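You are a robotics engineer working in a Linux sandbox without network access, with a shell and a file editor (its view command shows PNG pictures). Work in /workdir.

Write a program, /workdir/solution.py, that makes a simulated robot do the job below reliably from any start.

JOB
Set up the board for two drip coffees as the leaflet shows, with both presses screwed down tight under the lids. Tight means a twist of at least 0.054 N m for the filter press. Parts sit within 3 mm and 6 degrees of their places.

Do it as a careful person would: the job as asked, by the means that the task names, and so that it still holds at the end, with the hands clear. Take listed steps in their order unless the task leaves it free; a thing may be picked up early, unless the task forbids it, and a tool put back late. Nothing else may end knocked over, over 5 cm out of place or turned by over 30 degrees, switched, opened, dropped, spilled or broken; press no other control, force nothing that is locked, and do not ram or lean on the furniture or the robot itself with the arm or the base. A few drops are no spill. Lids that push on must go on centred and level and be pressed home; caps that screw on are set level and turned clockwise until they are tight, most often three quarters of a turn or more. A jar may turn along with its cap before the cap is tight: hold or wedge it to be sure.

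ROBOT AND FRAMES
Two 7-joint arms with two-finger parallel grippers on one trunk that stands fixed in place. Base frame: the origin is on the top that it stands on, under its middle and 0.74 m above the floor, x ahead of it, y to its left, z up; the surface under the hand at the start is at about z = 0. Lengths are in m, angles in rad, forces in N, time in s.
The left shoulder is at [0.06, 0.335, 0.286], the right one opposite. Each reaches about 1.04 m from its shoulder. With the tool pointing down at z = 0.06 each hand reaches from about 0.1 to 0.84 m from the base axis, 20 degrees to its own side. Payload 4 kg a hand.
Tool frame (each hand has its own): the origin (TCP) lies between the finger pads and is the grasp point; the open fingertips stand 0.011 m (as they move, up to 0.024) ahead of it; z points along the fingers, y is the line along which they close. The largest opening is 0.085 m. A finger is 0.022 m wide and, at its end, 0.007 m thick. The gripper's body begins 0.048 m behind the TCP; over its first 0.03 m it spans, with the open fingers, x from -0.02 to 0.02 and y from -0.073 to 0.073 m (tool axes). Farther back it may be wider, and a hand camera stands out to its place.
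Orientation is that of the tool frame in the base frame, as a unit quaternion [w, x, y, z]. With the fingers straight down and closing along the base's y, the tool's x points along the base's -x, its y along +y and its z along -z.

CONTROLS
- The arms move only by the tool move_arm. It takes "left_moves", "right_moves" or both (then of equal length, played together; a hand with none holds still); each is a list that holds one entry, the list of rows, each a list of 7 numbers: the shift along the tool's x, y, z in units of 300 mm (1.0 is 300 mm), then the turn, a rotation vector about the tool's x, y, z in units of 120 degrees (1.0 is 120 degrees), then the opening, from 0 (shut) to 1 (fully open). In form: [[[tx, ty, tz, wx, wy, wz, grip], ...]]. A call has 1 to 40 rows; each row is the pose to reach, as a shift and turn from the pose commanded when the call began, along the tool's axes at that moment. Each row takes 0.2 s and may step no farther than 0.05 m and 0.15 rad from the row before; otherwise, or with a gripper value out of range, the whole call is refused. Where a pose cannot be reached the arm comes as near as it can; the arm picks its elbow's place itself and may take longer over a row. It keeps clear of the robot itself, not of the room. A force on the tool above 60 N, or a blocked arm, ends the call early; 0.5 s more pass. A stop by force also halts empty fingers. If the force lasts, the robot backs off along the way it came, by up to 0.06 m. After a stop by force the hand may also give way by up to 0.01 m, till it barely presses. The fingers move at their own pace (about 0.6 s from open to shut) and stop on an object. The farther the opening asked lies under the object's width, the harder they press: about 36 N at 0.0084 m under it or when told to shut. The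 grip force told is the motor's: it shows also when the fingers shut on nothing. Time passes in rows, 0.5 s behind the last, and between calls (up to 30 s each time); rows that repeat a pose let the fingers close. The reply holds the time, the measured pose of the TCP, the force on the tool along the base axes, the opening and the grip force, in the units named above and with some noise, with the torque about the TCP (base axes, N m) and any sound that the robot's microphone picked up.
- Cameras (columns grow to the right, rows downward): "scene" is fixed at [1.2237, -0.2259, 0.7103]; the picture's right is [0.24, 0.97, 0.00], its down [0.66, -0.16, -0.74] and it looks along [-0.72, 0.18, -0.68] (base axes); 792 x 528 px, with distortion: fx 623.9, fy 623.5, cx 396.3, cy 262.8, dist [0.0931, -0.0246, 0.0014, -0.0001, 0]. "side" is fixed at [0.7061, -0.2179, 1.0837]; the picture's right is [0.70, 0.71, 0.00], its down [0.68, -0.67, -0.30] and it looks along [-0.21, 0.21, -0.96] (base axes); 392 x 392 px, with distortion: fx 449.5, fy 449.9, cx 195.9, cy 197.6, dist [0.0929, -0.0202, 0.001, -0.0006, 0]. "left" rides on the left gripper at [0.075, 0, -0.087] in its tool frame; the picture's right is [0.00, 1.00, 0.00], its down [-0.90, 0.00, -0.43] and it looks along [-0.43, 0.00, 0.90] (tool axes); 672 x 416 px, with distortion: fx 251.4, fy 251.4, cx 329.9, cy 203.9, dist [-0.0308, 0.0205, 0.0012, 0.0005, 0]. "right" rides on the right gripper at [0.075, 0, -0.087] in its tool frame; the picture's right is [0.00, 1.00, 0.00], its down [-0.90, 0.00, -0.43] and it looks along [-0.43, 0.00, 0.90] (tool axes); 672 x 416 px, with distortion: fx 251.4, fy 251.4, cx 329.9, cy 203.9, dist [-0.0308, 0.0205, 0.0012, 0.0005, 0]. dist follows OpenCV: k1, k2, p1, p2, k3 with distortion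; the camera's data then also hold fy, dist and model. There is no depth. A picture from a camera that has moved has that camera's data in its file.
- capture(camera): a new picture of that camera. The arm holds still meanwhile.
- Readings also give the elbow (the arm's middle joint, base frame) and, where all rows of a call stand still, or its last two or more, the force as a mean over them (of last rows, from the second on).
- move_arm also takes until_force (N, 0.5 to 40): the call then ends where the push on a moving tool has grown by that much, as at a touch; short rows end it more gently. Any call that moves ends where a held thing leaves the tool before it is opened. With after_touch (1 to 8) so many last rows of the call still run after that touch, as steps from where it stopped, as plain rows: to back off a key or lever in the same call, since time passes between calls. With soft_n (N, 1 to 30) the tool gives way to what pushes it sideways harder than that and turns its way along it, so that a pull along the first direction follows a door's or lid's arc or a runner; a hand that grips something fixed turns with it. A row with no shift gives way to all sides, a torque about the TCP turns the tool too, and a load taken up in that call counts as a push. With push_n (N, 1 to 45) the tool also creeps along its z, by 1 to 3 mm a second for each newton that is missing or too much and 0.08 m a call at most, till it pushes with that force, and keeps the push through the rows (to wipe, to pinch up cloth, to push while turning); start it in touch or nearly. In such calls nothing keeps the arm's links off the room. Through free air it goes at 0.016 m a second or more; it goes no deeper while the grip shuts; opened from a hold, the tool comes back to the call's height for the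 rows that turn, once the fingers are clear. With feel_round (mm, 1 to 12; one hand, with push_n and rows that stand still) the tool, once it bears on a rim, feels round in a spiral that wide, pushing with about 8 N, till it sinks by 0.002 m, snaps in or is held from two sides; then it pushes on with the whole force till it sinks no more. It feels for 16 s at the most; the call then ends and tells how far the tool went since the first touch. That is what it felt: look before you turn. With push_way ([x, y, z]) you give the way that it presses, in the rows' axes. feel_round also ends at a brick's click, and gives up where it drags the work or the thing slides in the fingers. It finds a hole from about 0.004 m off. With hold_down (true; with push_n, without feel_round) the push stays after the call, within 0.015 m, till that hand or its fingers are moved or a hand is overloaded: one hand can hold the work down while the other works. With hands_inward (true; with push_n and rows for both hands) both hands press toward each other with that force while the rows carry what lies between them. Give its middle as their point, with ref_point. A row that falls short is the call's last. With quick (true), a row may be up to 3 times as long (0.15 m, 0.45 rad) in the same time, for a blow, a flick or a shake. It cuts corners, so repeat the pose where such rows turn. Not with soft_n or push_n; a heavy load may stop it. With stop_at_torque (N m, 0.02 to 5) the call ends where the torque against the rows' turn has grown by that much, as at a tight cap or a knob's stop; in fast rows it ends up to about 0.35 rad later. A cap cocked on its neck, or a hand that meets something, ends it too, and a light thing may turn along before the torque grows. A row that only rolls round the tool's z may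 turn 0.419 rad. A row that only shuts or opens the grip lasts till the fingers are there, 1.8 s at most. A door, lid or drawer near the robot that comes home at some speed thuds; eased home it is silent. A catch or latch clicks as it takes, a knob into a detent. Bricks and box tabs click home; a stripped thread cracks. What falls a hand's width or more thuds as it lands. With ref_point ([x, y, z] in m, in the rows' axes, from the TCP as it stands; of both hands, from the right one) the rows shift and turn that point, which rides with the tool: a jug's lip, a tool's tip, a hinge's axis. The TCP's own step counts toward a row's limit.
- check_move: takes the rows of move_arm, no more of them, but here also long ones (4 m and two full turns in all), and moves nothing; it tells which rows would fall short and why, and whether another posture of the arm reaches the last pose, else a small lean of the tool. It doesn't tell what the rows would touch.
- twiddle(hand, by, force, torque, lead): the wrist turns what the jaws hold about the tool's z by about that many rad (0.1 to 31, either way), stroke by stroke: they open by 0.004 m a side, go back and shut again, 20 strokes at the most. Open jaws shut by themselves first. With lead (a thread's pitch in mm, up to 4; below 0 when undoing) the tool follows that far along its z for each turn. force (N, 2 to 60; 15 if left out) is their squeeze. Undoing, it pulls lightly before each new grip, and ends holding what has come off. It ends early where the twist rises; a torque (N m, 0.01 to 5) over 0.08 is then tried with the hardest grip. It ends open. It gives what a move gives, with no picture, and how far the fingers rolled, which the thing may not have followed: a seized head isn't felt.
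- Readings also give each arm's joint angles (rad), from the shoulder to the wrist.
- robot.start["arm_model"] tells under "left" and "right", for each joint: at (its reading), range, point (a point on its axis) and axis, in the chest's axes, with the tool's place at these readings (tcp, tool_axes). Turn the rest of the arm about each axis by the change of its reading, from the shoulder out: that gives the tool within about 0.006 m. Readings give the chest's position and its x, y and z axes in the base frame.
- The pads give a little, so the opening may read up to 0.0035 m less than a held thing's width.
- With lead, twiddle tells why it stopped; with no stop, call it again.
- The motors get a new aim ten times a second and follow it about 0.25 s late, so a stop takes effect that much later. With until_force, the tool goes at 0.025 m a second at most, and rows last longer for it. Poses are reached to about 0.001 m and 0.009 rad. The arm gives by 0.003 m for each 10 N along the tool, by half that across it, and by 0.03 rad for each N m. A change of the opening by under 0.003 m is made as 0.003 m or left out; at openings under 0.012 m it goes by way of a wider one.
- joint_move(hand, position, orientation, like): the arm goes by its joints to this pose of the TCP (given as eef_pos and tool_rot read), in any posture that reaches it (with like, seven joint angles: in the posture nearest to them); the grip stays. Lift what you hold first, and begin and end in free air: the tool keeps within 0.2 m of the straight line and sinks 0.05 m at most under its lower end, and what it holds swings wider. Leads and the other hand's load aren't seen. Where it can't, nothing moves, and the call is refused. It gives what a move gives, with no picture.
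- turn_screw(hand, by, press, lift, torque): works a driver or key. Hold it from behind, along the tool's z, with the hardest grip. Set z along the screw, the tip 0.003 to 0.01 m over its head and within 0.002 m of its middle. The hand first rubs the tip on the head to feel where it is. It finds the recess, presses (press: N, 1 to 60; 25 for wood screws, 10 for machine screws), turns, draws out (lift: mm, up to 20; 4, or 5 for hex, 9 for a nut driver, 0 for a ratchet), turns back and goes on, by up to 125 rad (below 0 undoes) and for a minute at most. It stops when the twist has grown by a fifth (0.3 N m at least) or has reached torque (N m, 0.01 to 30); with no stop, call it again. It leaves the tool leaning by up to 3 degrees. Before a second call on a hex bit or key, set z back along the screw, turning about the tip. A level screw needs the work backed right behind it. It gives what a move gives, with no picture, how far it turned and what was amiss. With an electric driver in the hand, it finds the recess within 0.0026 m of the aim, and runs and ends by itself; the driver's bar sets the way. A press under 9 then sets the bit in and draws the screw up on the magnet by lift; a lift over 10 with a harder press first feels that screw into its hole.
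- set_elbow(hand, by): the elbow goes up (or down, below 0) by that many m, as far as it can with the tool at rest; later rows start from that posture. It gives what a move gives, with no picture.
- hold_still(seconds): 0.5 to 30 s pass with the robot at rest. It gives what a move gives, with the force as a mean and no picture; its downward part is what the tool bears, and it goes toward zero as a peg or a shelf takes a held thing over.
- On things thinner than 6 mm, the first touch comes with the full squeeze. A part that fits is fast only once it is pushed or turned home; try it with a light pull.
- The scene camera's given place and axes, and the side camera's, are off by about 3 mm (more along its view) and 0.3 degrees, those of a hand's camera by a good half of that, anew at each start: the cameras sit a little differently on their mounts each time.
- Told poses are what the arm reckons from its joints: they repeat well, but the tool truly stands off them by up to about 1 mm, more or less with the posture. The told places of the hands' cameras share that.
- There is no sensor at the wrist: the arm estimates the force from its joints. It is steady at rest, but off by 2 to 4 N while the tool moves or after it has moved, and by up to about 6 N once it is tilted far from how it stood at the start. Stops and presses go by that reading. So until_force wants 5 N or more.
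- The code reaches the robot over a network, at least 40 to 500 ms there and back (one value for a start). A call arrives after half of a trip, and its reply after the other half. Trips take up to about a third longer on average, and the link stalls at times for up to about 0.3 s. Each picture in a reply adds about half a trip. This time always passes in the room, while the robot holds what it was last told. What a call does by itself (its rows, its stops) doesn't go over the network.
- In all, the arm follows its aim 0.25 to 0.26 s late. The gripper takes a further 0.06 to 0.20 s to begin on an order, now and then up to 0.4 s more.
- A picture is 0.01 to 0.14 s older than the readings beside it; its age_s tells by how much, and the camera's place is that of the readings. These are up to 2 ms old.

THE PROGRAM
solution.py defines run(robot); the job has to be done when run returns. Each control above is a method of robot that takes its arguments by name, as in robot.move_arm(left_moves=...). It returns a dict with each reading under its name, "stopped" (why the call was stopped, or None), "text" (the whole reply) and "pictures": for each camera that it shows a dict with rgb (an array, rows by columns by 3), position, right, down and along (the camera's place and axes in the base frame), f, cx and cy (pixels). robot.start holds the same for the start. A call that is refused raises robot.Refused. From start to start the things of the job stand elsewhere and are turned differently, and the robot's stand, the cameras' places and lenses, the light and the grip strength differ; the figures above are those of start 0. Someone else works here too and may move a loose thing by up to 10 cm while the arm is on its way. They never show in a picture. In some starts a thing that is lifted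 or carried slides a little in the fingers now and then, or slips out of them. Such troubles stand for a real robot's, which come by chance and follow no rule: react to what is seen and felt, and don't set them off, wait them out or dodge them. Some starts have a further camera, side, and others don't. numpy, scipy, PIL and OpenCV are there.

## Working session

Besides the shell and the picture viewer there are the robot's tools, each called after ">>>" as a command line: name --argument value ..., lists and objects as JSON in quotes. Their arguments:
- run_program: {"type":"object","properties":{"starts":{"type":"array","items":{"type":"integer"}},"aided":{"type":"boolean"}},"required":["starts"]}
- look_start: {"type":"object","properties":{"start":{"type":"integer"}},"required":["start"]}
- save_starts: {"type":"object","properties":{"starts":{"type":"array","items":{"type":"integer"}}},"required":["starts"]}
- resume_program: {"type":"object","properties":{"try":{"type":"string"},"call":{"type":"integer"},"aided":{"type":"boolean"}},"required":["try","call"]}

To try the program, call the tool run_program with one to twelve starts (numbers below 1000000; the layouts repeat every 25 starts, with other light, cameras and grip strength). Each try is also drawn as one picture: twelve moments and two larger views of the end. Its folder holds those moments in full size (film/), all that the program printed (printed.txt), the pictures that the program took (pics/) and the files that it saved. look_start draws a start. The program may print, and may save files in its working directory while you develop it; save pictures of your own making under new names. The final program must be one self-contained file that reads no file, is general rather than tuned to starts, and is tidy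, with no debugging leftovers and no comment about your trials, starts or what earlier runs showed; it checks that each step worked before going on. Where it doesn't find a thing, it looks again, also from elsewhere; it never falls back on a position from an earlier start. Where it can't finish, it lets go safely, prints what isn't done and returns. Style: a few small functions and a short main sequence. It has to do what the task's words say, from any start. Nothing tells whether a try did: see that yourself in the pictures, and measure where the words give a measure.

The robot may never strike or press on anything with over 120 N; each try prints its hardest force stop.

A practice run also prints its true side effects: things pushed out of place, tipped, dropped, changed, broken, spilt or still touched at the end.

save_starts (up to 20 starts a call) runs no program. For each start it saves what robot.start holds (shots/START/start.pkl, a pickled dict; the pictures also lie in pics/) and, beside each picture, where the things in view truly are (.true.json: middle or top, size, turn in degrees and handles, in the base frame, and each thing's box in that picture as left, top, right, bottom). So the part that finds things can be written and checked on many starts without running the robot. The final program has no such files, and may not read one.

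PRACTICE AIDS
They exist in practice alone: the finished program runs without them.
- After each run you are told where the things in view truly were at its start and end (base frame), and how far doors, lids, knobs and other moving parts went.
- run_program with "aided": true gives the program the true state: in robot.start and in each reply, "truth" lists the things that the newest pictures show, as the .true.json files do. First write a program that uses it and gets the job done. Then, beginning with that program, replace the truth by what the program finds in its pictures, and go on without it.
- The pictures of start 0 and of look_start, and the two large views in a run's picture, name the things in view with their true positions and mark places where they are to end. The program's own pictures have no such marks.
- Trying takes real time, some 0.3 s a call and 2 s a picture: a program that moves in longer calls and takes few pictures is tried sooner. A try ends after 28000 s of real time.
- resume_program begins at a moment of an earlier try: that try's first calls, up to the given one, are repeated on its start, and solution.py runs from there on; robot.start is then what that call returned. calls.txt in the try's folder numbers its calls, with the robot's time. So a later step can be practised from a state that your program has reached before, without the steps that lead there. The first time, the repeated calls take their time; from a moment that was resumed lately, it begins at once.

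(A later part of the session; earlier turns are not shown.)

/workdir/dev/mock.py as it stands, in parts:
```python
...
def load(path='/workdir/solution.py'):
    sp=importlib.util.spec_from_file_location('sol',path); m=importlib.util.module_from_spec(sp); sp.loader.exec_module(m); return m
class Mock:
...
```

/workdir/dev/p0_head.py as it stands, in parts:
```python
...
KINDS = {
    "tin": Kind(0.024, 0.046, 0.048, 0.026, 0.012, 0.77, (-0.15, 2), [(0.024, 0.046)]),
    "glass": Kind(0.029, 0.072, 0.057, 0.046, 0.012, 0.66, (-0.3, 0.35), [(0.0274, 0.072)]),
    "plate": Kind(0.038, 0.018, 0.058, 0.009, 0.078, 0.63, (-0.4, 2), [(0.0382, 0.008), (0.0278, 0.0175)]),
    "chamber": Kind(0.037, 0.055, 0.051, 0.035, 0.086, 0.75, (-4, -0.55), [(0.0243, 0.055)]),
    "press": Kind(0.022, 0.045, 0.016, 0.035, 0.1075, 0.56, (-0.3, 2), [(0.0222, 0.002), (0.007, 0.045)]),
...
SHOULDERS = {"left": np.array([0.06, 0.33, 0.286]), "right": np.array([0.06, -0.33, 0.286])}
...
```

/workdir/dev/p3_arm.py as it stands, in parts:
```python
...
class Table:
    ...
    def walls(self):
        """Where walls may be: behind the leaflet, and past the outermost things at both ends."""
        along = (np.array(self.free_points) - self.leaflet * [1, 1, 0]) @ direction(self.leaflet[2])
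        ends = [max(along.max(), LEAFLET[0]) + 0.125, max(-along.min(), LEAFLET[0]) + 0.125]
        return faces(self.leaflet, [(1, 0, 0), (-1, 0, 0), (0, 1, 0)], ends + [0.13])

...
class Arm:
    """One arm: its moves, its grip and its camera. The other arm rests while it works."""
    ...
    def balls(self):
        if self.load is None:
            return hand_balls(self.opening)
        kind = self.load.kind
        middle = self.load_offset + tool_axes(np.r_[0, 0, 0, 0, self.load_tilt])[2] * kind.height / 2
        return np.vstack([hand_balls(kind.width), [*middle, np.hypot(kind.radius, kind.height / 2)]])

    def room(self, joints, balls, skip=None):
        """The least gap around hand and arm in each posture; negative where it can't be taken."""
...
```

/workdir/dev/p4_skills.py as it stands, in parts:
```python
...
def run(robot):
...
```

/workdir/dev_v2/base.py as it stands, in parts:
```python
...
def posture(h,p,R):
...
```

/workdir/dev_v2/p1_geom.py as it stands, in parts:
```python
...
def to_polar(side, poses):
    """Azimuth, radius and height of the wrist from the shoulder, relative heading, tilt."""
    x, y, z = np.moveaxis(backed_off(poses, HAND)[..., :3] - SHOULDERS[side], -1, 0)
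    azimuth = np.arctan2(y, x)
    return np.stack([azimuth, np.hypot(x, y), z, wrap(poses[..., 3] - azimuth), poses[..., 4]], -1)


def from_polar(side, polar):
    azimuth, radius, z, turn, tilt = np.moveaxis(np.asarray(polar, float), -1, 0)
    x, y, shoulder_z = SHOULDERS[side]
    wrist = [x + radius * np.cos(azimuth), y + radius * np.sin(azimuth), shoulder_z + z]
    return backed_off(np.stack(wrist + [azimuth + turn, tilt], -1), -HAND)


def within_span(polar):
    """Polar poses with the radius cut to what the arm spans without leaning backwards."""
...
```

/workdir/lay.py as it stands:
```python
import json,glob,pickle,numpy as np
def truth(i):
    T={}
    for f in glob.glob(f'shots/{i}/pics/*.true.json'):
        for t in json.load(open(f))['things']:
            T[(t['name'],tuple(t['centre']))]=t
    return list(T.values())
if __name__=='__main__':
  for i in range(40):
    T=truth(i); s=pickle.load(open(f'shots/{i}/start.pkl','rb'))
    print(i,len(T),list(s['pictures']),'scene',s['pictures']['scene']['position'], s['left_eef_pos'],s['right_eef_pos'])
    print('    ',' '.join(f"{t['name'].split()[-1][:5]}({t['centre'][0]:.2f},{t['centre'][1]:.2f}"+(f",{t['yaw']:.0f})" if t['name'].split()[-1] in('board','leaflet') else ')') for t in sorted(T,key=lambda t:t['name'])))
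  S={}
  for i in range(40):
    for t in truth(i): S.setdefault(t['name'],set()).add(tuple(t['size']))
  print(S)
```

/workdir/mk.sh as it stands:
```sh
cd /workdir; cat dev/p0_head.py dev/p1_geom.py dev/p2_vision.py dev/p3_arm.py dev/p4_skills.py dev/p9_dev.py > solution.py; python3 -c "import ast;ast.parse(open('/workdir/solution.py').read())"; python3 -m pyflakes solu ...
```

```bash
cd /workdir && cat dev/p4_skills.py
```

```text
# ---------------------------------------------------------------- looking around

def look(arm):
    return View(arm.robot.capture(camera=arm.side)["pictures"][arm.side], arm.mount)


def fixed_views(robot):
    names = [name for name in robot.start["pictures"] if name not in SHOULDERS]
    return [View(robot.capture(camera=name)["pictures"][name]) for name in names]


def overlook(arm, point, turn=0.0):
    """A view from high up with the point in its middle."""
    turns, tilts = np.mgrid[-0.9:0.91:0.3, 0:1.1:0.15].reshape(2, -1)
    poses = np.stack(np.broadcast_arrays(*point, arm.azimuth(point) + turns, tilts), -1)
    poses[:, :3] -= tool_axes(poses) @ (LENS + 0.44 * SIGHT)
    arm.travel(arm.rank(poses[:, None], abs(tilts - 0.4) + 0.3 * abs(turns - turn), hand_balls(FULL_OPENING)))
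    if arm.opening < FULL_OPENING:
        arm.grip(FULL_OPENING)
    return look(arm)


def look_down(arm, slot, heading=None):
    """A close view from straight above a slot of the board, at about the given heading."""
    point = arm.table.recess(slot) + [0, 0, arm.table.top(slot) + (0.16 if arm.load else 0.08)]
    headings = arm.azimuth(point) + np.linspace(-1.9, 1.9, 39)
    poses = np.c_[point - ASIDE * direction(headings), headings, 0 * headings]
    costs = abs(wrap(headings - (arm.aim[3] if heading is None else heading)))
    arm.travel(arm.rank(poses[:, None], costs, arm.balls()))
    return look(arm)


def calibrate(arm):
    """Find the board, and how the hand camera sits from its recesses seen from several sides."""
    table, pictures = arm.table, []
    views = [overlook(arm, table.recess(0))] + fixed_views(arm.robot)
    table.leaflet, table.board = find_leaflet(views), find_board(views)
    for slot, height, turn in [(0, .2, 1.4), (-1, .11, 1.4), (1, .11, 0), (-1, .2, 0), (1, .2, -1.4), (0, .11, -1.4)]:
        turns = np.linspace(-1.5, 1.5, 16)
        point = table.recess(slot) + [0, 0, height]
        poses = np.stack(np.broadcast_arrays(*point, arm.azimuth(point) + turns, 0), -1)
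        arm.travel(arm.rank(poses[:, None], abs(turns - turn), arm.balls()))
        pictures.append(look(arm).picture)
    arm.mount, table.board = fit_mount(pictures, table.board)


def follow_board(arm):
    """Find the board again, and measure its place by what shows in its outer slots."""
    table = arm.table
    table.move_board(find_board([look(arm)] + fixed_views(arm.robot)))
    first, last = (sight_seat(look_down(arm, slot), table, slot) for slot in (-1, 1))
    table.move_board(np.r_[(first + last)[:2] / 2, np.arctan2(*(last - first)[1::-1])])


def survey(main):
    """Look the table over from both hands, from other places too till all parts are found."""
    table, views, seen = main.table, [], []
    for shift, turn in ((0, 0), (0.13, 0.6), (-0.13, -0.6)):
        for arm in (main, main.other):
            for along in np.linspace(-0.45, 0.45, 4) + shift:
                with suppress(Trouble):
                    views.append(overlook(arm, on_table(table.leaflet, [(along, -0.3, 0)])[0], turn))
                    seen += sightings(views[-1])
        table.leaflet = find_leaflet(views[-8:] + fixed_views(main.robot))
        table.parts = [p for p in table.parts if p.slot is not None]
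        add_parts(table, seen)
        table.free_points += [p.foot for p in table.parts]
        print("survey", len(views), " ".join(f"{p.name[:2]}{p.support:.1f}" for p in table.loose()))
        if not any(map(table.lacks, KINDS)):
            return


# ---------------------------------------------------------------- picking and placing

def open_for(part):
    return min(part.kind.width + 0.022, 0.08)


def ways_in(goals, aside=0.0):
    """For each goal: the pose to look from, poses between, and the goal itself."""
    start = backed_off(goals, HOVER)
    start[:, :3] -= aside * direction(goals[:, 3])
    return np.stack([start, goals + UP * HOVER, goals + UP * HOVER / 2, backed_off(goals, HOVER / 2), goals], 1)


def grasps(arm, part, tilts):
    """The ways in which the arm can pick the part up, the best first."""
    turn, tilt = (a.ravel() for a in np.meshgrid(np.arange(-1.8, 1.81, 0.12), tilts))
    headings = arm.azimuth(part.foot) + turn
    tips = tip_height(part, headings)
    costs = 3 * abs(tilt) + (0.2 + abs(tilt)) * abs(turn) + 40 * (tips - part.kind.tips)
    ways = ways_in(grasp_poses(part, part.foot, headings, tilt, tips))
    return arm.rank(ways, costs, hand_balls(open_for(part)), part.foot)


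def approach(arm, part, tilts):
    """Look at the part from close by, and return the pose in which to grip it."""
    arm.opening = open_for(part)
    for _ in range(3):
        *_, heading, tilt = arm.travel(grasps(arm, part, tilts))[-1]
        arm.grip(open_for(part))
        foot, tips = part.foot, tip_height(part, heading)
        sight(look(arm), part, 0.015)
        if np.linalg.norm(part.foot - foot) < 0.008 and tip_height(part, heading) == tips:
            return grasp_poses(part, part.foot, heading, tilt, tips)
    raise Trouble(f"a {part.name} does not stay put")


def pick(arm, part, tilts=(0.0,)):
    """Grip the part, if it is still there once the fingers are around it, and lift it."""
    goal = approach(arm, part, tilts)
    arm.go(backed_off(goal, HOVER - 0.015))
    if arm.move(goal, step=0.006, until_force=10) and locate(look(arm), part.kind.rings, part.foot, 0.004) is not None:
        arm.grip(0)
    if not arm.holds(part):
        arm.grip(open_for(part))
        arm.go(backed_off(goal, HOVER))
        raise Trouble(f"the grip missed a {part.name}")
    arm.load, arm.load_tilt = part, goal[4]
    arm.load_offset = (part.foot - goal[:3]) @ tool_axes(goal) * [1, 0, 1]
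    arm.table.parts.remove(part)
    part.yaw -= goal[3]
    arm.go(goal + UP * HOVER, step=0.02)


def carrying_poses(arm, foot, headings):
    """Poses in which the held part stands upright at foot."""
    poses = np.stack(np.broadcast_arrays(*np.moveaxis(foot, -1, 0), headings, arm.load_tilt), -1)
    poses[..., :3] -= tool_axes(poses) @ arm.load_offset
    return poses


def put_down(arm, foot, heading, slot=None):
    """Lower the held part till it bears, and let go of it if that is where it should."""
    part, goal = arm.load, carrying_poses(arm, foot, heading)
    entry, leeway = (0.004, 0.009) if slot is None else (arm.table.top(slot) - foot[2], 0.003)
    arm.go([goal + UP * HOVER, goal + UP * (entry + 0.03)], step=0.03)
    arm.go(goal + UP * (entry + 0.009), step=0.01)
    arm.move(goal - UP * 0.006, step=0.0015, until_force=6)
    print("lowered", part.name, slot, ((arm.pose() - goal)[:3] * 1000).round(1), arm.reading("force"))
    if arm.pose()[2] - goal[2] > leeway or not arm.holds(part):
        arm.go(goal + UP * HOVER, step=0.02)
        raise Trouble(f"a {part.name} did not go into its place")
    part.foot, part.slot, part.yaw = foot, slot, part.yaw + heading
    arm.table.parts.append(part)
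    arm.load = None
    arm.grip(open_for(part))
    arm.go(goal + UP * HOVER, step=0.02)


def free_spots(arm, main):
    """Ways to set the held part down in the open, where the main arm can pick it up."""
    table, part = arm.table, arm.load
    spots = on_table(table.leaflet, np.mgrid[-0.45:0.46:0.03, -0.5:-0.15:0.03, 0:1].reshape(3, -1).T)
    gap = table.gap(spots + [0, 0, 0.01], part.kind.radius)
    reach = np.hypot(*(spots - SHOULDERS[main.side])[:, :2].T)
    costs = 3 * abs(reach - 0.45) + 30 * np.maximum(0.08 - gap, 0)
    keep = (gap > 0.025) & (reach > 0.3) & (reach < 0.66)
    spots, costs = spots[keep], costs[keep]
    turns = np.array([-0.5, 0, 0.5])
    goals = carrying_poses(arm, spots[:, None], arm.azimuth(spots)[:, None] + turns).reshape(-1, 5)
    costs = (costs[:, None] + 0.3 * abs(turns)).ravel()
    return arm.rank(ways_in(goals)[:, 1:], costs, hand_balls(open_for(part)))


def set_aside(arm, main):
    """Stand the held part on a free spot of the table."""
    goal = arm.travel(free_spots(arm, main))[-1]
    put_down(arm, goal[:3] + tool_axes(goal) @ arm.load_offset, goal[3])


def fetch(main, name):
    """Take a loose part upright into the main hand; one out of its reach is brought nearer."""
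    choices = [(ranked[0][0] + 0.3 * (arm is not main) + 1.5 * (tilts is TILTS), arm, part, tilts)
               for part in main.table.loose(name)
               for arm, tilts in ((main, (0.0,)), (main, TILTS), (main.other, TILTS))
               if (ranked := grasps(arm, part, tilts))]
    if not choices:
        raise Trouble(f"there is no {name} within reach")
    _, arm, part, tilts = min(choices, key=lambda choice: choice[0])
    if tilts is TILTS:
        pick(arm, part, TILTS)
        set_aside(arm, main)
    pick(main, part)


def seatings(arm, foot):
    """Ways to bring the held part to foot; a chamber with its handles along the board."""
    turns = np.arange(-1.9, 1.91, 0.1)
    headings, costs = arm.azimuth(foot) + turns, 0.3 * abs(turns)
    if arm.load.name == "chamber":
        miss = wrap(headings + arm.load.yaw - arm.table.board[2], np.pi)
        headings, costs = headings - miss * (abs(miss) < 0.1), costs + 20 * abs(miss) * (abs(miss) >= 0.1)
    return arm.rank(ways_in(carrying_poses(arm, foot, headings), ASIDE), costs, hand_balls(open_for(arm.load)), foot)


def seat(arm, slot):
    """Look at what is to take the held part in a slot, and set the part on it."""
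    table, height = arm.table, [0, 0, arm.load.kind.seat]
    for _ in range(3):
        heading = arm.travel(seatings(arm, table.recess(slot) + height))[0, 3]
        offset = np.inf
        with suppress(Trouble):
            offset = sight_seat(look(arm), table, slot) - table.recess(slot)
        print("seat", np.round(offset * 1000, 1))
        if np.linalg.norm(offset) < 0.0045:
            return put_down(arm, table.recess(slot) + 0.75 * offset + height, heading, slot)
        follow_board(arm)
    raise Trouble("the board does not stay put")


def askew(table, chamber):
    """The turn that would bring a chamber's handles in line with the board."""
    return wrap(table.board[2] - chamber.yaw, np.pi)


def sits_well(arm, part):
    """Look whether an assembled part is centred in its slot, and a chamber in line."""
    sight(look_down(arm, part.slot), part, 0.012)
    offset = np.linalg.norm((part.foot - arm.table.recess(part.slot))[:2])
    print("sits", part.name, part.slot, round(offset * 1000, 1), round(np.degrees(askew(arm.table, part)), 1) if part.name == "chamber" else "", round(LAST[-1], 2))
    return offset < 0.002 and (part.name != "chamber" or abs(askew(arm.table, part)) < 0.055)


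# ---------------------------------------------------------------- screwing

def roll_range(arm, point):
    """Middle and width of the range of headings through which the hand can roll on a knob."""
    headings = arm.azimuth(point) + np.linspace(-1.9, 1.9, 39)
    joints = posture(arm.side, np.stack(np.broadcast_arrays(*point[:2], RIM_GRIP, headings, 0), -1))
    blocked = np.flatnonzero(np.r_[True, arm.room(joints, hand_balls(0.03), point) < 0.012, True])
    widest = np.diff(blocked).argmax()
    if blocked[widest + 1] - blocked[widest] < 9:
        raise Trouble("there is no room to turn a press")
    low, high = headings[blocked[widest]], headings[blocked[widest + 1] - 2]
    return (low + high) / 2, high - low


def reach_knob(arm, pose, opening):
    """Bring the fingers down to a press's knob."""
    if arm.opening != opening:
        arm.grip(opening)
    arm.travel([(0, np.array([pose + UP * 0.025, pose]))])
    arm.go(pose, step=0.006, until_force=10)


def twist(arm, angle, force):
    """Turn clockwise while pushing down. The push bends the arm outwards, which is made up for."""
    spot, idle = arm.aim, arm.reading("force")[2]
    for _ in range(9):
        lacking = force + idle - arm.reading("force")[2]
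        if lacking < 1.5:
            break
        depth = min(lacking / STIFFNESS, 0.004)
        shift = 0.3 * depth * direction(arm.azimuth(spot)) + 0.7 * (arm.pose() - spot)[:3]
        arm.go(arm.aim - [*shift[:2], depth, 0, 0], step=0.002)
    arm.go(arm.aim - angle * (TURN + UP * LEAD / (2 * np.pi)))
    pushed = arm.reading("force")
    arm.go(np.r_[spot[:2], arm.pose()[2] + 0.0005, arm.aim[3:]], step=0.003)
    Dev.pushed = pushed, idle


def turned_along(arm, chamber, heading):
    """Lift the hand off the knob and see how far the chamber has gone round with it."""
    before = chamber.yaw
    arm.go(arm.aim + UP * 0.025, step=0.015)
    sight(look_down(arm, chamber.slot, heading), chamber, 0.008)
    return (before - chamber.yaw + 0.4) % np.pi - 0.4


def turn_knob(arm, slot, angle, lean):
    """Grip the knob, set the chamber straight by it (but for lean), and screw the press in.

    Return the turn that was made and how much of it the chamber went along with.
    """
    table = arm.table
    chamber, press = table.stack(slot)[-2:]
    middle, width = roll_range(arm, chamber.foot)
    angle = min(angle, width - 0.2, 2.4)
    start = middle + angle / 2
    heading = np.clip(start - askew(table, chamber) - lean, middle - width / 2, middle + width / 2)
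    reach_knob(arm, np.r_[chamber.foot[:2], RIM_GRIP, heading, 0], 0.03)
    arm.grip(0)
    if not arm.holds(press):
        raise Trouble("the grip missed a press")
    arm.go(np.r_[table.recess(slot)[:2], RIM_GRIP, start, 0], step=0.002)
    chamber.yaw += start - heading
    if angle:
        twist(arm, angle, 6)
    arm.grip(0.03)
    followed = turned_along(arm, chamber, start)
    press.turned += angle - followed
    print("knob", np.degrees([angle, followed, press.turned, -askew(table, chamber)]).round(1), ((chamber.foot - table.recess(slot))[:2] * 1000).round(1), round(LAST[-1], 2))
    return angle, followed


def tighten(arm, chamber):
    """Twist the knob with shut fingertips pressed hard on its top.

    Under that push the chamber only turns along at well over the twist that counts as tight.
    Tell whether it did.
    """
    middle, _ = roll_range(arm, chamber.foot)
    reach_knob(arm, np.r_[chamber.foot[:2], KNOB_TOP + finger_lead(0) + 0.0015, middle + 0.35, 0], 0)
    twist(arm, 0.7, 23)
    followed = turned_along(arm, chamber, middle)
    print("tighten", round(np.degrees(followed), 1), Dev.pushed, ((chamber.foot - arm.table.recess(chamber.slot))[:2] * 1000).round(1))
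    return followed > 0.04


def screw_down(arm, slot):
    """Screw the press in till it takes the chamber along, tighten it, and set both straight."""
    chamber, press = arm.table.stack(slot)[-2:]
    sight(look_down(arm, slot), chamber, 0.008)
    for _ in range(50):
        if press.tight:
            turn_knob(arm, slot, 0, 0)
            if sits_well(arm, chamber):
                return
            continue
        angle = max(THREAD - 0.4 - press.turned, 0.16, press.turned - THREAD - 0.5)
        angle, followed = turn_knob(arm, slot, angle, 0.07)
        if followed > 0.07 + 0.03 * angle:
            turn_knob(arm, slot, 0, 0.07)
            press.tight = tighten(arm, chamber)
    raise Trouble("a press does not come tight")


# ---------------------------------------------------------------- the job

def install(main, name, slot):
    """Put a part of this name in its slot, and again if it does not sit well."""
    for _ in range(4):
        part = next((p for p in main.table.stack(slot) if p.name == name), None)
        if part is None:
            fetch(main, name)
        elif name == "press":
            return screw_down(main, slot)
        elif sits_well(main, part):
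            return
        else:
            pick(main, part)
        seat(main, slot)
    raise Trouble(f"a {name} does not sit well")


def free_hands(main):
    """Stand down whatever is still held, and draw the fingers clear of everything."""
    for arm in (main, main.other):
        if arm.load and arm.holds(arm.load):
            set_aside(arm, main)
        elif not arm.resting:
            arm.load = None
            arm.grip(min(arm.reading("gripper_width") + 0.015, FULL_OPENING))
            arm.move(arm.aim + UP * np.clip(0.21 - arm.aim[2], 0, 0.05))


def persist(task, main, *details):
    """Do a task. After trouble, free the hands, look around anew and begin it again."""
    for attempt in range(8):
        try:
            if attempt:
                free_hands(main)
                survey(main)
            return task(main, *details)
        except (Trouble, main.robot.Refused) as trouble:
            print("Trouble:", trouble)
    raise Trouble("there was too much trouble")


def set_up(robot):
    """Both arms and a first idea of the table. Return the arm that suits the board best."""
    views = [View(picture) for picture in robot.start["pictures"].values()]
    free_points = [np.zeros(3), *SHOULDERS.values()] + [np.array(robot.start[f"{s}_eef_pos"]) for s in SHOULDERS]
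    table = Table(find_leaflet(views), find_board(views), free_points)
    left, right = Arm(robot, "left", table), Arm(robot, "right", table)
    left.other, right.other = right, left
    return min(left, right, key=lambda arm: max(abs(np.hypot(*(table.recess(slot) - SHOULDERS[arm.side])[:2]) - 0.47)
                                                for slot in (-1, 1)))


def run(robot):
    main, steps = set_up(robot), list(STEPS)
    try:
        main.other.unfold()
        main.unfold()
        persist(calibrate, main)
        persist(survey, main)
        while steps:
            persist(install, main, *steps[0])
            steps.pop(0)
    except (Trouble, robot.Refused) as trouble:
        print(f"Stopped, as {trouble}. Not done:", ", ".join(name for name, _ in steps))
        with suppress(Trouble, robot.Refused):
            free_hands(main)
    with suppress(Trouble, robot.Refused):
        main.rest()
```

```bash
cd /workdir && cat dev/p9_dev.py dev/mock.py
```

```text
# ---- development logging
import sys as _sys, pickle as _pk, time as _time
class Dev: log=[]; pushed=None
class Proxy:
    def __init__(s,r): s._r=r; s.start=r.start; s.Refused=r.Refused; s.n=0; s.t={}; s.last=r.start
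    def __getattr__(s,name):
        f=getattr(s._r,name)
        def call(**kw):
            t=_time.time(); out=f(**kw); s.n+=1; a=s.t.setdefault(name,[0,0]); a[0]+=1; a[1]+=_time.time()-t
            fr=_sys._getframe(1); tags=[]
            while fr and len(tags)<6: tags.append(f'{fr.f_code.co_name}:{fr.f_lineno}'); fr=fr.f_back
            if name=='check_move':
                if any('fall short' in k and v for k,v in out.items()): print(s.n,'CHECK',out['text'][:300].replace('\n',' | '))
                return out
            s.last={**s.last,**out}
            Dev.log.append(dict(n=s.n,name=name,tags=tags,kw={k:v for k,v in kw.items() if 'moves' not in k},side=[k[:-6] for k in kw if 'moves' in k],reply={k:v for k,v in out.items() if k!='pictures'}))
            extra=[l for l in out['text'].split('\n') if not any(k in l for k in ('_eef_pos','_tool_rot','_force:','_ft_torque','_gripper_','joint angles','_elbow','chest','time_s','joints allow','mean force','changed by as much as was asked','truth','picture'))]
            if any(extra) and name!='capture': print(s.n,s.last['time_s'],tags[1:4],extra)
            return out
        return call
_run=run
def run(robot):
    p=Proxy(robot); Dev.robot=p; t=_time.time()
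    try: _run(p)
    finally:
        print('sim',p.last['time_s'],'real',round(_time.time()-t),'cpu',round(_time.process_time()),{k:(v[0],round(v[1])) for k,v in p.t.items()})
        _pk.dump(Dev.log,open('log.pkl','wb'))

import sys,pickle,numpy as np,importlib.util,time
sys.path.insert(0,'/workdir')
from lay import truth
from scipy.spatial.transform import Rotation as Rot
def load(path='/workdir/solution.py'):
    sp=importlib.util.spec_from_file_location('sol',path); m=importlib.util.module_from_spec(sp); sp.loader.exec_module(m); return m
class Mock:
    class Refused(Exception): pass
    def __init__(s,i,S,slip=0,seed=0):
        s.S=S; s.st=pickle.load(open(f'/workdir/shots/{i}/start.pkl','rb')); T=truth(i); s.rng=np.random.default_rng(seed); s.slip=slip
        s.fix={t['name'].split()[-1]:np.array([*t['centre'][:2],np.radians(t['yaw'])]) for t in T if t['name'].split()[-1] in('board','leaflet')}
        s.T=[dict(name=t['name'].split()[-1],foot=np.array([*t['centre'][:2],0.]),yaw=np.radians(t['yaw']),turn=0) for t in T if t['name'].split()[-1] in S.KINDS]
        s.p={h:np.array(s.st[h+'_eef_pos']) for h in('left','right')}
        s.R={h:Rot.from_quat(np.roll(s.st[h+'_tool_rot'],-1)) for h in s.p}; s.w={h:0.085 for h in s.p}; s.held={h:None for h in s.p}; s.t=0; s.F={h:0 for h in s.p}; s.depth={h:0 for h in s.p}; s.calls=0
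        s.start={**s.st,**s.reply()}; s.start['pictures']=s.st['pictures']
        class View:
            def __init__(v,p,m=None): v.picture=p
        S.View=View; S.find_leaflet=lambda v:s.fix['leaflet'].copy(); S.find_board=lambda v:s.fix['board'].copy(); S.fit_mount=lambda p,b:(np.zeros(6),s.fix['board'].copy())
        S.sightings=lambda v:[S.Sighting(t['name'],t['foot'].copy(),1,t['foot']+[0,0,1]) for t in s.T if t['foot'][2]<0.005]
        def locate(v,rings,guess,reach):
            S.LAST.append(1)
            if rings is S.RECESS: c=list(S.on_table(s.fix['board'],[(k*0.085,0,0.02) for k in(-1,0,1)]))
            else: c=[t['foot'] for t in s.T if S.KINDS[t['name']].rings is rings]
            f=min(c,key=lambda f:np.linalg.norm(f-guess))
            return np.r_[f[:2],guess[2]] if np.linalg.norm((f-guess)[:2])<reach else None
        S.locate=locate
        S.handle_yaw=lambda v,foot:min((t for t in s.T if t['name']=='chamber'),key=lambda t:np.linalg.norm(t['foot']-foot))['yaw']%np.pi
    def reply(s,stopped=None,text=''):
        s.calls+=1
        r={'stopped':stopped,'text':text,'time_s':round(s.t,1),'pictures':{k:{} for k in('left','right','scene','side')}}
        for h in s.p: r.update({h+'_eef_pos':(s.p[h]+[0,0,s.depth[h]]).tolist(),h+'_tool_rot':np.roll(s.R[h].as_quat(),1).tolist(),h+'_gripper_width':s.w[h],h+'_gripper_force':36,h+'_force':[0,0,s.depth[h]*2000]})
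        return r
    def capture(s,camera): return s.reply()
    def check_move(s,**kw):
        assert len(list(kw.values())[0][0])<=40; s.calls+=1
        return {'text':''}
    def carry(s,h,p,R):
        p0,R0=s.p[h],s.R[h]; t=s.held[h]; M=R*R0.inv(); dy=M.as_rotvec()[2]; s.p[h],s.R[h]=p,R
        pr=[u for u in s.T if u['name']=='press' and u.get('in') and np.hypot(*(u['foot']-p)[:2])<0.012]
        top=0.173 if s.w[h]==0 else s.S.RIM_GRIP-0.0005
        s.depth[h]=max(0,top-p[2]) if pr and (t is pr[0] or s.w[h]==0) else 0
        if pr and (t is pr[0] or s.depth[h]>0.005):
            u=pr[0]; free=min(-dy*0.99,8*np.pi-u['turn']) if s.depth[h]>0.001 else 0
            u['turn']+=free; u['in']['yaw']+=(dy+free)*(1 if t else 0.25)
        elif t:
            t['foot']=p+M.apply(t['foot']-p0); t['yaw']+=dy
            if t['foot'][2]>0.05 and s.rng.random()<s.slip:
                tb=s.S.Table(s.fix['leaflet'],s.fix['board'],[],[s.S.Part(u['name'],u['foot']) for u in s.T if u is not t])
                c=p*[1,1,0]+np.c_[s.rng.normal(size=(300,2))*np.linspace(0,0.15,300)[:,None],np.zeros(300)]
                t['foot']=c[np.argmax(tb.gap(c,s.S.KINDS[t['name']].radius)>0.01)]; s.held[h]=None; s.w[h]=0; print('SLIP',t['name'],t['foot'].round(2)); return True
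    def joint_move(s,hand,position,orientation,like):
        s.t+=2
        if s.carry(hand,np.array(position),Rot.from_quat(np.roll(orientation,-1))): return s.reply('left','commanded pose is now the measured one')
        return s.reply()
    def move_arm(s,until_force=None,**kw):
        (k,(rows,)),=kw.items(); h=k[:-6]; rows=np.array(rows,float); assert len(rows)<=40
        z=np.vstack([np.zeros(7),rows]); d=np.diff(z,axis=0)
        assert np.linalg.norm(d[:,:3],axis=1).max()*0.3<=0.0501,('step',np.linalg.norm(d[:,:3],axis=1).max()*0.3)
        RR=Rot.from_rotvec(z[:,3:6]*np.radians(120)); assert (RR[:-1].inv()*RR[1:]).magnitude().max()<=0.15
        assert 0<=rows[:,6].min() and rows[:,6].max()<=1
        s.t+=0.2*len(rows)+0.7
        p0,R0=s.p[h],s.R[h]; p=p0+R0.apply(rows[-1,:3]*0.3); R=R0*RR[-1]; stopped=None; t=s.held[h]
        if t and until_force: p=p+[0,0,0.006]; stopped='force'
        if s.carry(h,p,R): return s.reply('left','commanded pose is now the measured one')
        g=rows[-1,6]*0.085
        if g<0.001 and not t:
            c=[u for u in s.T if np.hypot(*(u['foot']-p)[:2])<0.03 and p[2]<u['foot'][2]+s.S.KINDS[u['name']].height+0.018]
            u=max(c,key=lambda u:u['foot'][2]+s.S.KINDS[u['name']].height) if c else None
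            s.held[h]=u; s.w[h]=s.S.KINDS[u['name']].width if u else 0
        elif g>0.001:
            if t and t['name']=='press' and t['foot'][2]>0.09: t['in']=min((u for u in s.T if u['name']=='chamber'),key=lambda u:np.linalg.norm(u['foot']-t['foot']))
            s.held[h]=None; s.w[h]=g; s.depth[h]=0
        return s.reply(stopped)
if __name__=='__main__':
    import io,contextlib,os
    os.chdir('/workdir'); slip=float(os.environ.get('SLIP',0))
    for i in map(int,sys.argv[1:]):
        S=load(); m=Mock(i,S,slip,int(os.environ.get('SEED',0))+i); ev=[]
        op=S.pick
        def pk(arm,part,tilts=(0.0,)):
            f=part.foot.copy()
            try: op(arm,part,tilts)
            finally:
                q=arm.pose()
                if len(tilts)>1: ev.append(f'{part.name[:2]}:{arm.side[0]}{np.degrees(q[4]):.0f}')
        S.pick=pk
        orr=S.roll_range; seen=set()
        def rr(a,p): r=orr(a,p); seen.add(f'{a.side[0]}roll{r[1]:.1f}'); return r
        S.roll_range=rr
        buf=io.StringIO(); t=time.time()
        try:
            with contextlib.redirect_stdout(buf): S.run(m)
        except Exception as e:
            import traceback; traceback.print_exc()
        out=buf.getvalue()
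        print(i,'sim',round(m.t),'calls',m.calls,f'{time.time()-t:.0f}s',' '.join(ev),seen,'slips',out.count('SLIP'),'done',sum(u['foot'][2]>0.005 for u in m.T),[round(np.degrees(u['turn'])) for u in m.T if u['name']=='press'],flush=True)
        for l in out.split('\n'):
            if ('Trouble' in l and not (slip and ('stopped on its way' in l or 'did not go' in l))) or 'Stopped' in l or len(sys.argv)==2 or ('survey' in l and not slip): print('    ',l[:150])
```

```bash
cd /workdir && python3 - <<'E'
s=open('dev/mock.py').read()
s=s.replace("if g<0.001 and not t:\n","if g<0.001 and not t and s.w[h]>0:\n")
s=s.replace("and p[2]<u['foot'][2]+s.S.KINDS[u['name']].height+0.018]","and p[2]<u['foot'][2]+s.S.KINDS[u['name']].height+0.018 and not (u.get('in') and p[2]>0.1705)]")
s=s.replace("top=0.173 if s.w[h]==0","top=0.173 if s.w[h]==0 and not t")
open('dev/mock.py','w').write(s)
E
sh mk.sh; timeout 550 python3 dev/mock.py 0 | tail -70
```

```text
     lowered glass None [-0.  0. -0.] [0 0 0]
     seat [0. 0. 0.]
     lowered glass 1 [0. 0. 0.] [0 0 0]
     sits glass 1 0.0  1
     lowered plate None [-0.  0.  0.] [0 0 0]
     seat [-0. -0.  0.]
     lowered plate -1 [ 0.  0. -0.] [0 0 0]
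     sits plate -1 0.0  1
     lowered plate None [0. 0. 0.] [0 0 0]
     seat [0. 0. 0.]
     lowered plate 1 [ 0.  0. -0.] [0 0 0]
     sits plate 1 0.0  1
     seat [-0. -0.  0.]
     lowered chamber -1 [ 0. -0. -0.] [0 0 0]
     sits chamber -1 0.0 0.0 1
     seat [-0. -0.  0.]
     lowered chamber 1 [ 0.  0. -0.] [0 0 0]
     sits chamber 1 0.0 -0.0 1
     seat [-0. -0.  0.]
     lowered press -1 [-0. -0. -0.] [0 0 0]
     knob [137.5   1.4 136.1   2.6] [-0. -0.] 1
     knob [137.5   1.4 272.3   2.6] [-0. -0.] 1
     knob [137.5   1.4 408.4   2.6] [-0. -0.] 1
     knob [137.5   1.4 544.5   2.6] [-0. -0.] 1
     knob [137.5   1.4 680.7   2.6] [-0. -0.] 1
     knob [137.5   1.4 816.8   2.6] [-0. -0.] 1
     knob [137.5   1.4 952.9   2.6] [-0. -0.] 1
     knob [ 137.5    1.4 1089.1    2.6] [-0. -0.] 1
     knob [ 137.5    1.4 1225.2    2.6] [-0. -0.] 1
     knob [ 137.5    1.4 1361.3    2.6] [-0. -0.] 1
     knob [5.5700e+01 6.0000e-01 1.4165e+03 3.5000e+00] [-0. -0.] 1
     knob [9.2000e+00 1.0000e-01 1.4256e+03 3.9000e+00] [-0. -0.] 1
     knob [9.2000e+00 1.0000e-01 1.4347e+03 3.9000e+00] [-0. -0.] 1
     knob [9.20e+00 3.80e+00 1.44e+03 2.00e-01] [-0. -0.] 1
     knob [   9.2    9.2 1440.    -5.2] [-0. -0.] 1
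     knob [   0.   -0. 1440.    4.] [-0. -0.] 1
     tighten 10.0 (array([ 0.        ,  0.        , 23.22281692]), np.int64(0)) [-0. -0.]
     knob [   0.   -0. 1440.   -0.] [-0. -0.] 1
     sits chamber -1 0.0 0.0 1
     lowered press None [-0. -0. -0.] [0 0 0]
     seat [0. 0. 0.]
     lowered press 1 [ 0.  0. -0.] [0 0 0]
     knob [137.5   1.4 136.1   2.6] [0. 0.] 1
     knob [137.5   1.4 272.3   2.6] [0. 0.] 1
     knob [137.5   1.4 408.4   2.6] [0. 0.] 1
     knob [137.5   1.4 544.5   2.6] [0. 0.] 1
     knob [137.5   1.4 680.7   2.6] [0. 0.] 1
     knob [137.5   1.4 816.8   2.6] [0. 0.] 1
     knob [137.5   1.4 952.9   2.6] [0. 0.] 1
     knob [ 137.5    1.4 1089.1    2.6] [0. 0.] 1
     knob [ 137.5    1.4 1225.2    2.6] [0. 0.] 1
     knob [ 137.5    1.4 1361.3    2.6] [0. 0.] 1
     knob [5.5700e+01 6.0000e-01 1.4165e+03 3.5000e+00] [0. 0.] 1
     knob [9.2000e+00 1.0000e-01 1.4256e+03 3.9000e+00] [0. 0.] 1
     knob [9.2000e+00 1.0000e-01 1.4347e+03 3.9000e+00] [0. 0.] 1
     knob [9.20e+00 3.80e+00 1.44e+03 2.00e-01] [0. 0.] 1
     knob [   9.2    9.2 1440.    -5.2] [0. 0.] 1
     knob [   0.    0. 1440.    4.] [0. 0.] 1
     tighten 10.0 (array([ 0.        ,  0.        , 23.22281692]), np.int64(0)) [0. 0.]
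     knob [   0.    0. 1440.   -0.] [0. 0.] 1
     sits chamber 1 0.0 0.0 1
     seat [-0. -0.  0.]
     lowered lid -1 [-0. -0. -0.] [0 0 0]
     sits lid -1 0.0  1
     lowered lid None [-0.  0. -0.] [0 0 0]
     seat [0. 0. 0.]
     lowered lid 1 [0. 0. 0.] [0 0 0]
     sits lid 1 0.0  1
     sim 1058.3 real 4 cpu 5 {'joint_move': (83, 0), 'check_move': (143, 0), 'capture': (111, 0), 'move_arm': (583, 0)}
     
```

```bash
cd /workdir && (timeout 560 python3 dev/mock.py $(seq 0 12) > /tmp/m1.txt 2>&1 & timeout 560 python3 dev/mock.py $(seq 13 24) > /tmp/m2.txt 2>&1; wait); cat /tmp/m1.txt /tmp/m2.txt | cut -c1-200
```

```text
0 sim 1058 calls 921 4s gl:l10 pl:l-0 pl:l-0 pr:r30 li:r10 {'rroll3.8'} slips 0 done 11 [1440, 1440]
     survey 8 gl8.0 pl8.0 ch8.0 li8.0 gl8.0 pl8.0 ch8.0 li8.0 ti8.0 pr8.0 pr8.0
1 sim 1033 calls 902 4s gl:r10 ch:r30 pr:l-0 li:l20 {'rroll3.8'} slips 0 done 11 [1440, 1440]
     survey 8 gl8.0 pl8.0 ch8.0 li8.0 gl8.0 pl8.0 ch8.0 li8.0 ti8.0 pr8.0 pr8.0
2 sim 998 calls 872 4s pl:l20 ch:r38 li:r10 {'lroll3.8'} slips 0 done 11 [1440, 1440]
     survey 8 gl8.0 pl8.0 ch8.0 li8.0 gl8.0 pl8.0 ch8.0 li8.0 ti8.0 pr8.0 pr8.0
3 sim 1046 calls 913 4s gl:l51 ch:r-0 pr:r-0 li:r10 {'lroll3.8'} slips 0 done 11 [1440, 1440]
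     survey 8 gl8.0 pl8.0 ch8.0 li8.0 gl8.0 pl8.0 ch8.0 li8.0 ti8.0 pr8.0 pr8.0
4 sim 1045 calls 909 4s gl:r45 pl:r10 li:l-0 li:l20 {'rroll3.8'} slips 0 done 11 [1440, 1440]
     survey 8 gl8.0 pl8.0 ch8.0 li8.0 gl8.0 pl8.0 ch8.0 li8.0 ti8.0 pr8.0 pr8.0
5 sim 1054 calls 913 4s gl:l10 ch:r45 pr:l0 li:l30 {'rroll3.8'} slips 0 done 11 [1440, 1440]
     survey 8 gl8.0 pl8.0 ch8.0 li8.0 gl8.0 pl8.0 ch8.0 li8.0 ti8.0 pr8.0 pr8.0
6 sim 1083 calls 940 4s gl:l0 pl:r10 ch:r10 pr:l30 li:l0 li:r30 {'rroll3.8'} slips 0 done 11 [1440, 1440]
     survey 8 gl8.0 pl8.0 ch8.0 li8.0 gl8.0 pl8.0 ch8.0 li8.0 ti8.0 pr8.0 pr8.0
7 sim 1076 calls 932 5s ti:r10 ch:r0 pr:r0 li:l10 li:l-30 {'lroll3.8'} slips 0 done 11 [1440, 1440]
     survey 8 gl8.0 pl8.0 ch8.0 li8.0 gl8.0 pl8.0 ch8.0 li8.0 ti8.0 pr8.0 pr8.0
8 sim 1112 calls 963 4s gl:r51 pl:r0 pl:l30 ch:r10 li:r-0 li:l20 {'lroll3.8'} slips 0 done 11 [1440, 1440]
     survey 8 gl8.0 pl8.0 ch8.0 li8.0 gl8.0 pl8.0 ch8.0 li8.0 ti8.0 pr8.0 pr8.0
9 sim 1098 calls 945 5s gl:l0 gl:r10 ch:r20 pr:l-0 li:l-0 {'rroll3.8'} slips 0 done 11 [1440, 1440]
     survey 8 gl8.0 pl8.0 ch8.0 li8.0 gl8.0 pl8.0 ch8.0 li8.0 ti8.0 pr8.0 pr8.0
10 sim 1022 calls 887 4s pl:l-0 ch:l10 li:l30 {'rroll3.8'} slips 0 done 11 [1440, 1440]
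     survey 8 gl8.0 pl8.0 ch8.0 li8.0 gl8.0 pl8.0 ch8.0 li8.0 ti8.0 pr8.0 pr8.0
11 sim 1035 calls 903 4s ti:l0 pl:l0 pr:l10 li:r20 {'rroll3.8'} slips 0 done 11 [1440, 1440]
     survey 8 gl8.0 pl8.0 ch8.0 li8.0 gl8.0 pl8.0 ch8.0 li8.0 ti8.0 pr8.0 pr8.0
12 sim 1027 calls 898 4s pl:r-0 pl:l10 pr:l10 li:r-0 {'lroll3.8'} slips 0 done 11 [1440, 1440]
     survey 8 gl8.0 pl8.0 ch8.0 li8.0 gl8.0 pl8.0 ch8.0 li8.0 ti8.0 pr8.0 pr8.0
13 sim 1029 calls 901 4s gl:r38 pl:l10 pr:r-0 li:l30 {'lroll3.8'} slips 0 done 11 [1440, 1440]
     survey 8 gl8.0 pl8.0 ch8.0 li8.0 gl8.0 pl8.0 ch8.0 li8.0 ti8.0 pr8.0 pr8.0
14 sim 1020 calls 892 4s ch:r20 pr:l20 li:l0 li:r30 {'rroll3.8'} slips 0 done 11 [1440, 1440]
     survey 8 gl8.0 pl8.0 ch8.0 li8.0 gl8.0 pl8.0 ch8.0 li8.0 ti8.0 pr8.0 pr8.0
15 sim 1151 calls 993 5s ti:l-0 gl:l-0 pl:l0 ch:l-0 pr:l-0 li:l-0 li:r-10 {'rroll2.5', 'rroll3.8'} slips 0 done 11 [1440, 1440]
     survey 8 gl8.0 pl8.0 ch8.0 li8.0 gl8.0 pl8.0 ch8.0 li8.0 ti8.0 pr8.0 pr8.0
16 sim 1026 calls 895 4s ti:l0 pl:l0 ch:r45 pr:r20 {'rroll3.8'} slips 0 done 11 [1440, 1440]
     survey 8 gl8.0 pl8.0 ch8.0 li8.0 gl8.0 pl8.0 ch8.0 li8.0 ti8.0 pr8.0 pr8.0
17 sim 1008 calls 875 4s gl:r-0 pl:l-10 li:l-30 {'lroll3.8'} slips 0 done 11 [1440, 1440]
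     survey 7 gl7.0 pl7.0 ch7.0 li7.0 gl7.0 pl7.0 ch7.0 li7.0 ti7.0 pr7.0 pr7.0
18 sim 1210 calls 995 6s gl:l-0 gl:l-10 pl:l0 pr:l-0 li:l-0 {'rroll3.8'} slips 0 done 11 [1440, 1440]
     survey 6 gl6.0 pl6.0 ch6.0 li6.0 gl6.0 pl6.0 ch6.0 li6.0 ti6.0 pr6.0 pr6.0
19 sim 1028 calls 900 4s ti:l10 pl:r-0 ch:l51 li:r20 {'lroll3.8'} slips 0 done 11 [1440, 1440]
     survey 8 gl8.0 pl8.0 ch8.0 li8.0 gl8.0 pl8.0 ch8.0 li8.0 ti8.0 pr8.0 pr8.0
20 sim 1066 calls 932 4s pl:r-0 pl:l38 ch:r30 pr:r-0 li:l10 {'lroll3.8'} slips 0 done 11 [1440, 1440]
     survey 8 gl8.0 pl8.0 ch8.0 li8.0 gl8.0 pl8.0 ch8.0 li8.0 ti8.0 pr8.0 pr8.0
21 sim 270 calls 242 19s gl:l-0 pl:r-10 pl:r10 set() slips 0 done 5 [0, 0]
     survey 8 gl8.0 pl8.0 ch8.0 li8.0 gl8.0 pl8.0 ch8.0 li8.0 ti8.0 pr8.0 pr8.0
     Trouble: the right arm finds no way
     Trouble: the right arm finds no way
     Trouble: the right arm finds no way
     Trouble: the right arm finds no way
     Trouble: the right arm finds no way
     Trouble: the right arm finds no way
     Trouble: the right arm finds no way
     Trouble: the right arm finds no way
     Stopped, as there was too much trouble. Not done: plate, chamber, chamber, press, press, lid, lid
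22 sim 1052 calls 918 4s gl:r10 pl:l0 ch:l0 pr:r30 li:r38 {'rroll3.8'} slips 0 done 11 [1440, 1440]
     survey 8 gl8.0 pl8.0 ch8.0 li8.0 gl8.0 pl8.0 ch8.0 li8.0 ti8.0 pr8.0 pr8.0
23 sim 1024 calls 892 4s gl:r10 ch:r30 pr:r38 li:l38 {'rroll3.8'} slips 0 done 11 [1440, 1440]
     survey 8 gl8.0 pl8.0 ch8.0 li8.0 gl8.0 pl8.0 ch8.0 li8.0 ti8.0 pr8.0 pr8.0
24 sim 983 calls 861 4s gl:l30 pl:r10 {'rroll3.8'} slips 0 done 11 [1440, 1440]
     survey 8 gl8.0 pl8.0 ch8.0 li8.0 gl8.0 pl8.0 ch8.0 li8.0 ti8.0 pr8.0 pr8.0
```

```bash
cd /workdir && cat > /tmp/d21.py <<'E'
import sys; sys.path.insert(0,'/workdir/dev')
from mock import *
import os; os.chdir('/workdir')
np.set_printoptions(precision=3,suppress=True,linewidth=160)
S=load(); m=Mock(int(sys.argv[1]),S)
ot=S.Arm.travel
def tr(a,ranked):
    try: return ot(a,ranked)
    except S.Trouble:
        import traceback; traceback.print_stack(limit=5)
        print(a.side,'aim',a.aim,'n',len(ranked),a.load, 'other',a.other.rest_pose)
        for c,w in ranked[:3]: print(c,w[0])
        print('board',a.table.board,'leaflet',a.table.leaflet,a.table.walls())
        for p in a.table.parts: print(p.name,p.foot,p.slot)
        print(a.room(S.posture(a.side,a.aim[None]),a.balls()), S.posture(a.side,a.aim[None]))
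        sys.exit()
S.Arm.travel=tr
S.run(m)
E
python3 /tmp/d21.py 21 2>&1 | tail -50
```

```text
  File "/workdir/solution.py", line 1018, in persist
    return task(main, *details)
  File "/workdir/solution.py", line 989, in install
    fetch(main, name)
  File "/workdir/solution.py", line 836, in fetch
    set_aside(arm, main)
  File "/workdir/solution.py", line 821, in set_aside
    goal = arm.travel(free_spots(arm, main))[-1]
  File "/tmp/d21.py", line 10, in tr
    import traceback; traceback.print_stack(limit=5)
survey 8 gl8.0 pl8.0 ch8.0 li8.0 gl8.0 pl8.0 ch8.0 li8.0 ti8.0 pr8.0 pr8.0
seat [0. 0. 0.]
lowered tin 0 [ 0. -0.  0.] [0 0 0]
sits tin 0 0.0  1
seat [0. 0. 0.]
lowered glass -1 [ 0.  0. -0.] [0 0 0]
sits glass -1 0.0  1
lowered glass None [-0.  0. -0.] [0 0 0]
seat [0. 0. 0.]
lowered glass 1 [-0. -0.  0.] [0 0 0]
sits glass 1 0.0  1
lowered plate None [-0.  0. -0.] [0 0 0]
seat [-0.  0.  0.]
lowered plate -1 [-0.  0.  0.] [0 0 0]
sits plate -1 0.0  1
right aim [0.179 0.392 0.12  2.489 0.175] n 95 Part(name='plate', foot=array([0.178, 0.393, 0.   ]), yaw=np.float64(-2.4890138844211704), slot=None, turned=0.0, tight=False) other [ 0.639  0.33   0.866 -0.     1.571]
0.21496132519807215 [ 0.435 -0.371  0.12  -0.11   0.175]
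0.225963955152922 [ 0.433 -0.341  0.12  -0.031  0.175]
0.303682019105912 [ 0.405 -0.373  0.12  -0.124  0.175]
board [0.189 0.171 1.658] leaflet [ 0.587 -0.003 -1.518] [[ 0.052 -0.999  0.     0.513]
 [-0.052  0.999  0.     0.676]
 [ 0.999  0.052  0.     0.716]]
chamber [0.355 0.299 0.   ] None
lid [0.312 0.568 0.   ] None
chamber [0.392 0.025 0.   ] None
lid [ 0.19  -0.181  0.   ] None
press [0.355 0.201 0.   ] None
press [ 0.415 -0.176  0.   ] None
tin [0.189 0.171 0.012] 0
glass [0.196 0.086 0.012] -1
glass [0.182 0.256 0.012] 1
plate [0.196 0.086 0.078] -1
[0.01] [[ 1.341  1.213  0.384  0.16   1.473 -1.158]]
sim 270.4 real 4 cpu 5 {'joint_move': (64, 0), 'check_move': (38, 0), 'capture': (41, 0), 'move_arm': (98, 0)}
```

View /workdir/shots/21/pics/000_scene.png

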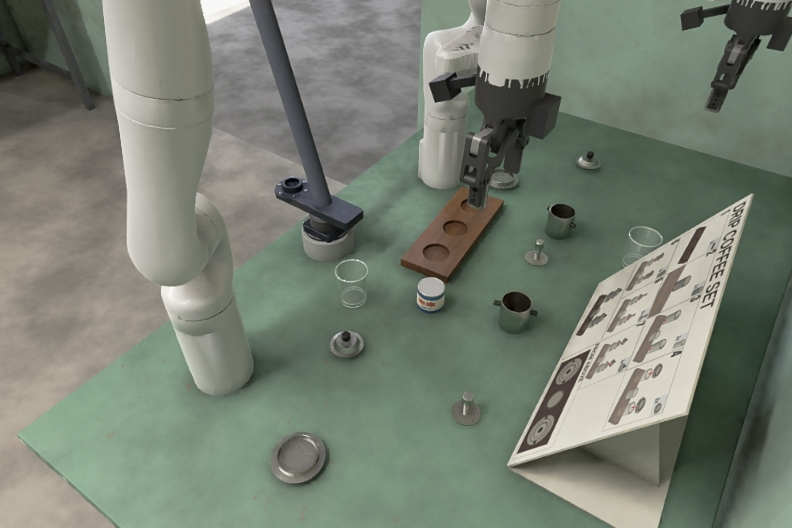

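```bash
cd /workdir && cat >> /tmp/d21.py <<'E'
E
python3 - <<'E'
s=open('/tmp/d21.py').read()
s=s.replace("        sys.exit()","""        from scipy.spatial.transform import Rotation
        goal=ranked[0][1][0]; self=a
        ends, balls = np.array([self.aim, goal]), self.balls(); polar = S.to_polar(self.side, ends)
        print(polar, self.room(S.posture(self.side, ends), balls))
        for radius in (None, 0.4, 0.3, 0.2):
            for height in (0.18, 0.24, 0.3, 0.36, 0.42):
                tops = polar + np.maximum(height - ends[:, 2:3], 0) * S.UP
                up, down = (S.from_polar(self.side, S.within_span(np.linspace(*leg, 10))) for leg in zip(polar, tops))
                level = height + S.HAND - S.SHOULDERS[self.side][2]
                tucked = [(azimuth, radius, level, turn, 0) for azimuth, _, _, turn, _ in polar if radius]
                vias = S.posture(self.side, S.from_polar(self.side, S.within_span([tops[0], *tucked, tops[1]])))
                sweep = np.linspace(vias[:-1], vias[1:], 30).reshape(-1, 6)
                print(radius,height,self.room(S.posture(self.side,up),balls).min(),self.room(sweep,balls).min(),self.room(S.posture(self.side,down),balls).min())
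        print(up, self.room(S.posture(self.side,up),balls))
        sys.exit()""")
open('/tmp/d21.py','w').write(s)
E
python3 /tmp/d21.py 21 2>&1 | tail -36
```

```text
glass [0.182 0.256 0.012] 1
plate [0.196 0.086 0.078] -1
[0.01] [[ 1.341  1.213  0.384  0.16   1.473 -1.158]]
[[ 1.341  0.708  0.139  1.148  0.175]
 [-0.11   0.324  0.139  0.     0.175]] [0.01  0.048]
None 0.18 0.0032373046643799468 -0.0062182991798326245 0.047916555765829885
None 0.24 -0.0040587804282209185 0.00706617494040707 0.047916555765829885
None 0.3 -0.0304427744186709 -0.0304427744186709 0.04791655576582983
None 0.36 -0.03709989504515 -0.03709989504515 0.04791655576582983
None 0.42 -1.0 -1.0 0.04791655576582983
0.4 0.18 0.0032373046643799468 -0.01572779356024988 0.047916555765829885
0.4 0.24 -0.0040587804282209185 -0.018553648082712124 0.047916555765829885
0.4 0.3 -0.0304427744186709 -0.031034258824882633 0.04791655576582983
0.4 0.36 -0.03709989504515 -0.037894452038923665 0.04791655576582983
0.4 0.42 -1.0 -1.0 0.04791655576582983
0.3 0.18 0.0032373046643799468 -0.01806624157658646 0.047916555765829885
0.3 0.24 -0.0040587804282209185 -0.0120523814968144 0.047916555765829885
0.3 0.3 -0.0304427744186709 -0.0314625391502035 0.04791655576582983
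0.3 0.36 -0.03709989504515 -0.03859672880264263 0.04791655576582983
0.3 0.42 -1.0 -1.0 0.04791655576582983
0.2 0.18 0.0032373046643799468 -0.020305247792876294 0.047916555765829885
0.2 0.24 -0.0040587804282209185 -0.022885842440384555 0.047916555765829885
0.2 0.3 -0.0304427744186709 -0.03163899237433265 0.04791655576582983
0.2 0.36 -0.03709989504515 -0.038871106910069314 0.04791655576582983
0.2 0.42 -1.0 -1.0 0.04791655576582983
[[0.179 0.392 0.12  2.489 0.175]
 [0.178 0.39  0.153 2.489 0.175]
 [0.176 0.382 0.187 2.489 0.175]
 [0.174 0.371 0.22  2.489 0.175]
 [0.171 0.359 0.253 2.489 0.175]
 [0.168 0.345 0.287 2.489 0.175]
 [0.164 0.329 0.32  2.489 0.175]
 [0.16  0.311 0.353 2.489 0.175]
 [0.155 0.29  0.387 2.489 0.175]
 [0.149 0.267 0.42  2.489 0.175]] [ 0.01   0.008  0.002 -0.005  0.006 -0.025 -0.033 -0.036 -0.041 -1.   ]
sim 270.4 real 4 cpu 4 {'joint_move': (64, 0), 'check_move': (38, 0), 'capture': (41, 0), 'move_arm': (98, 0)}
```

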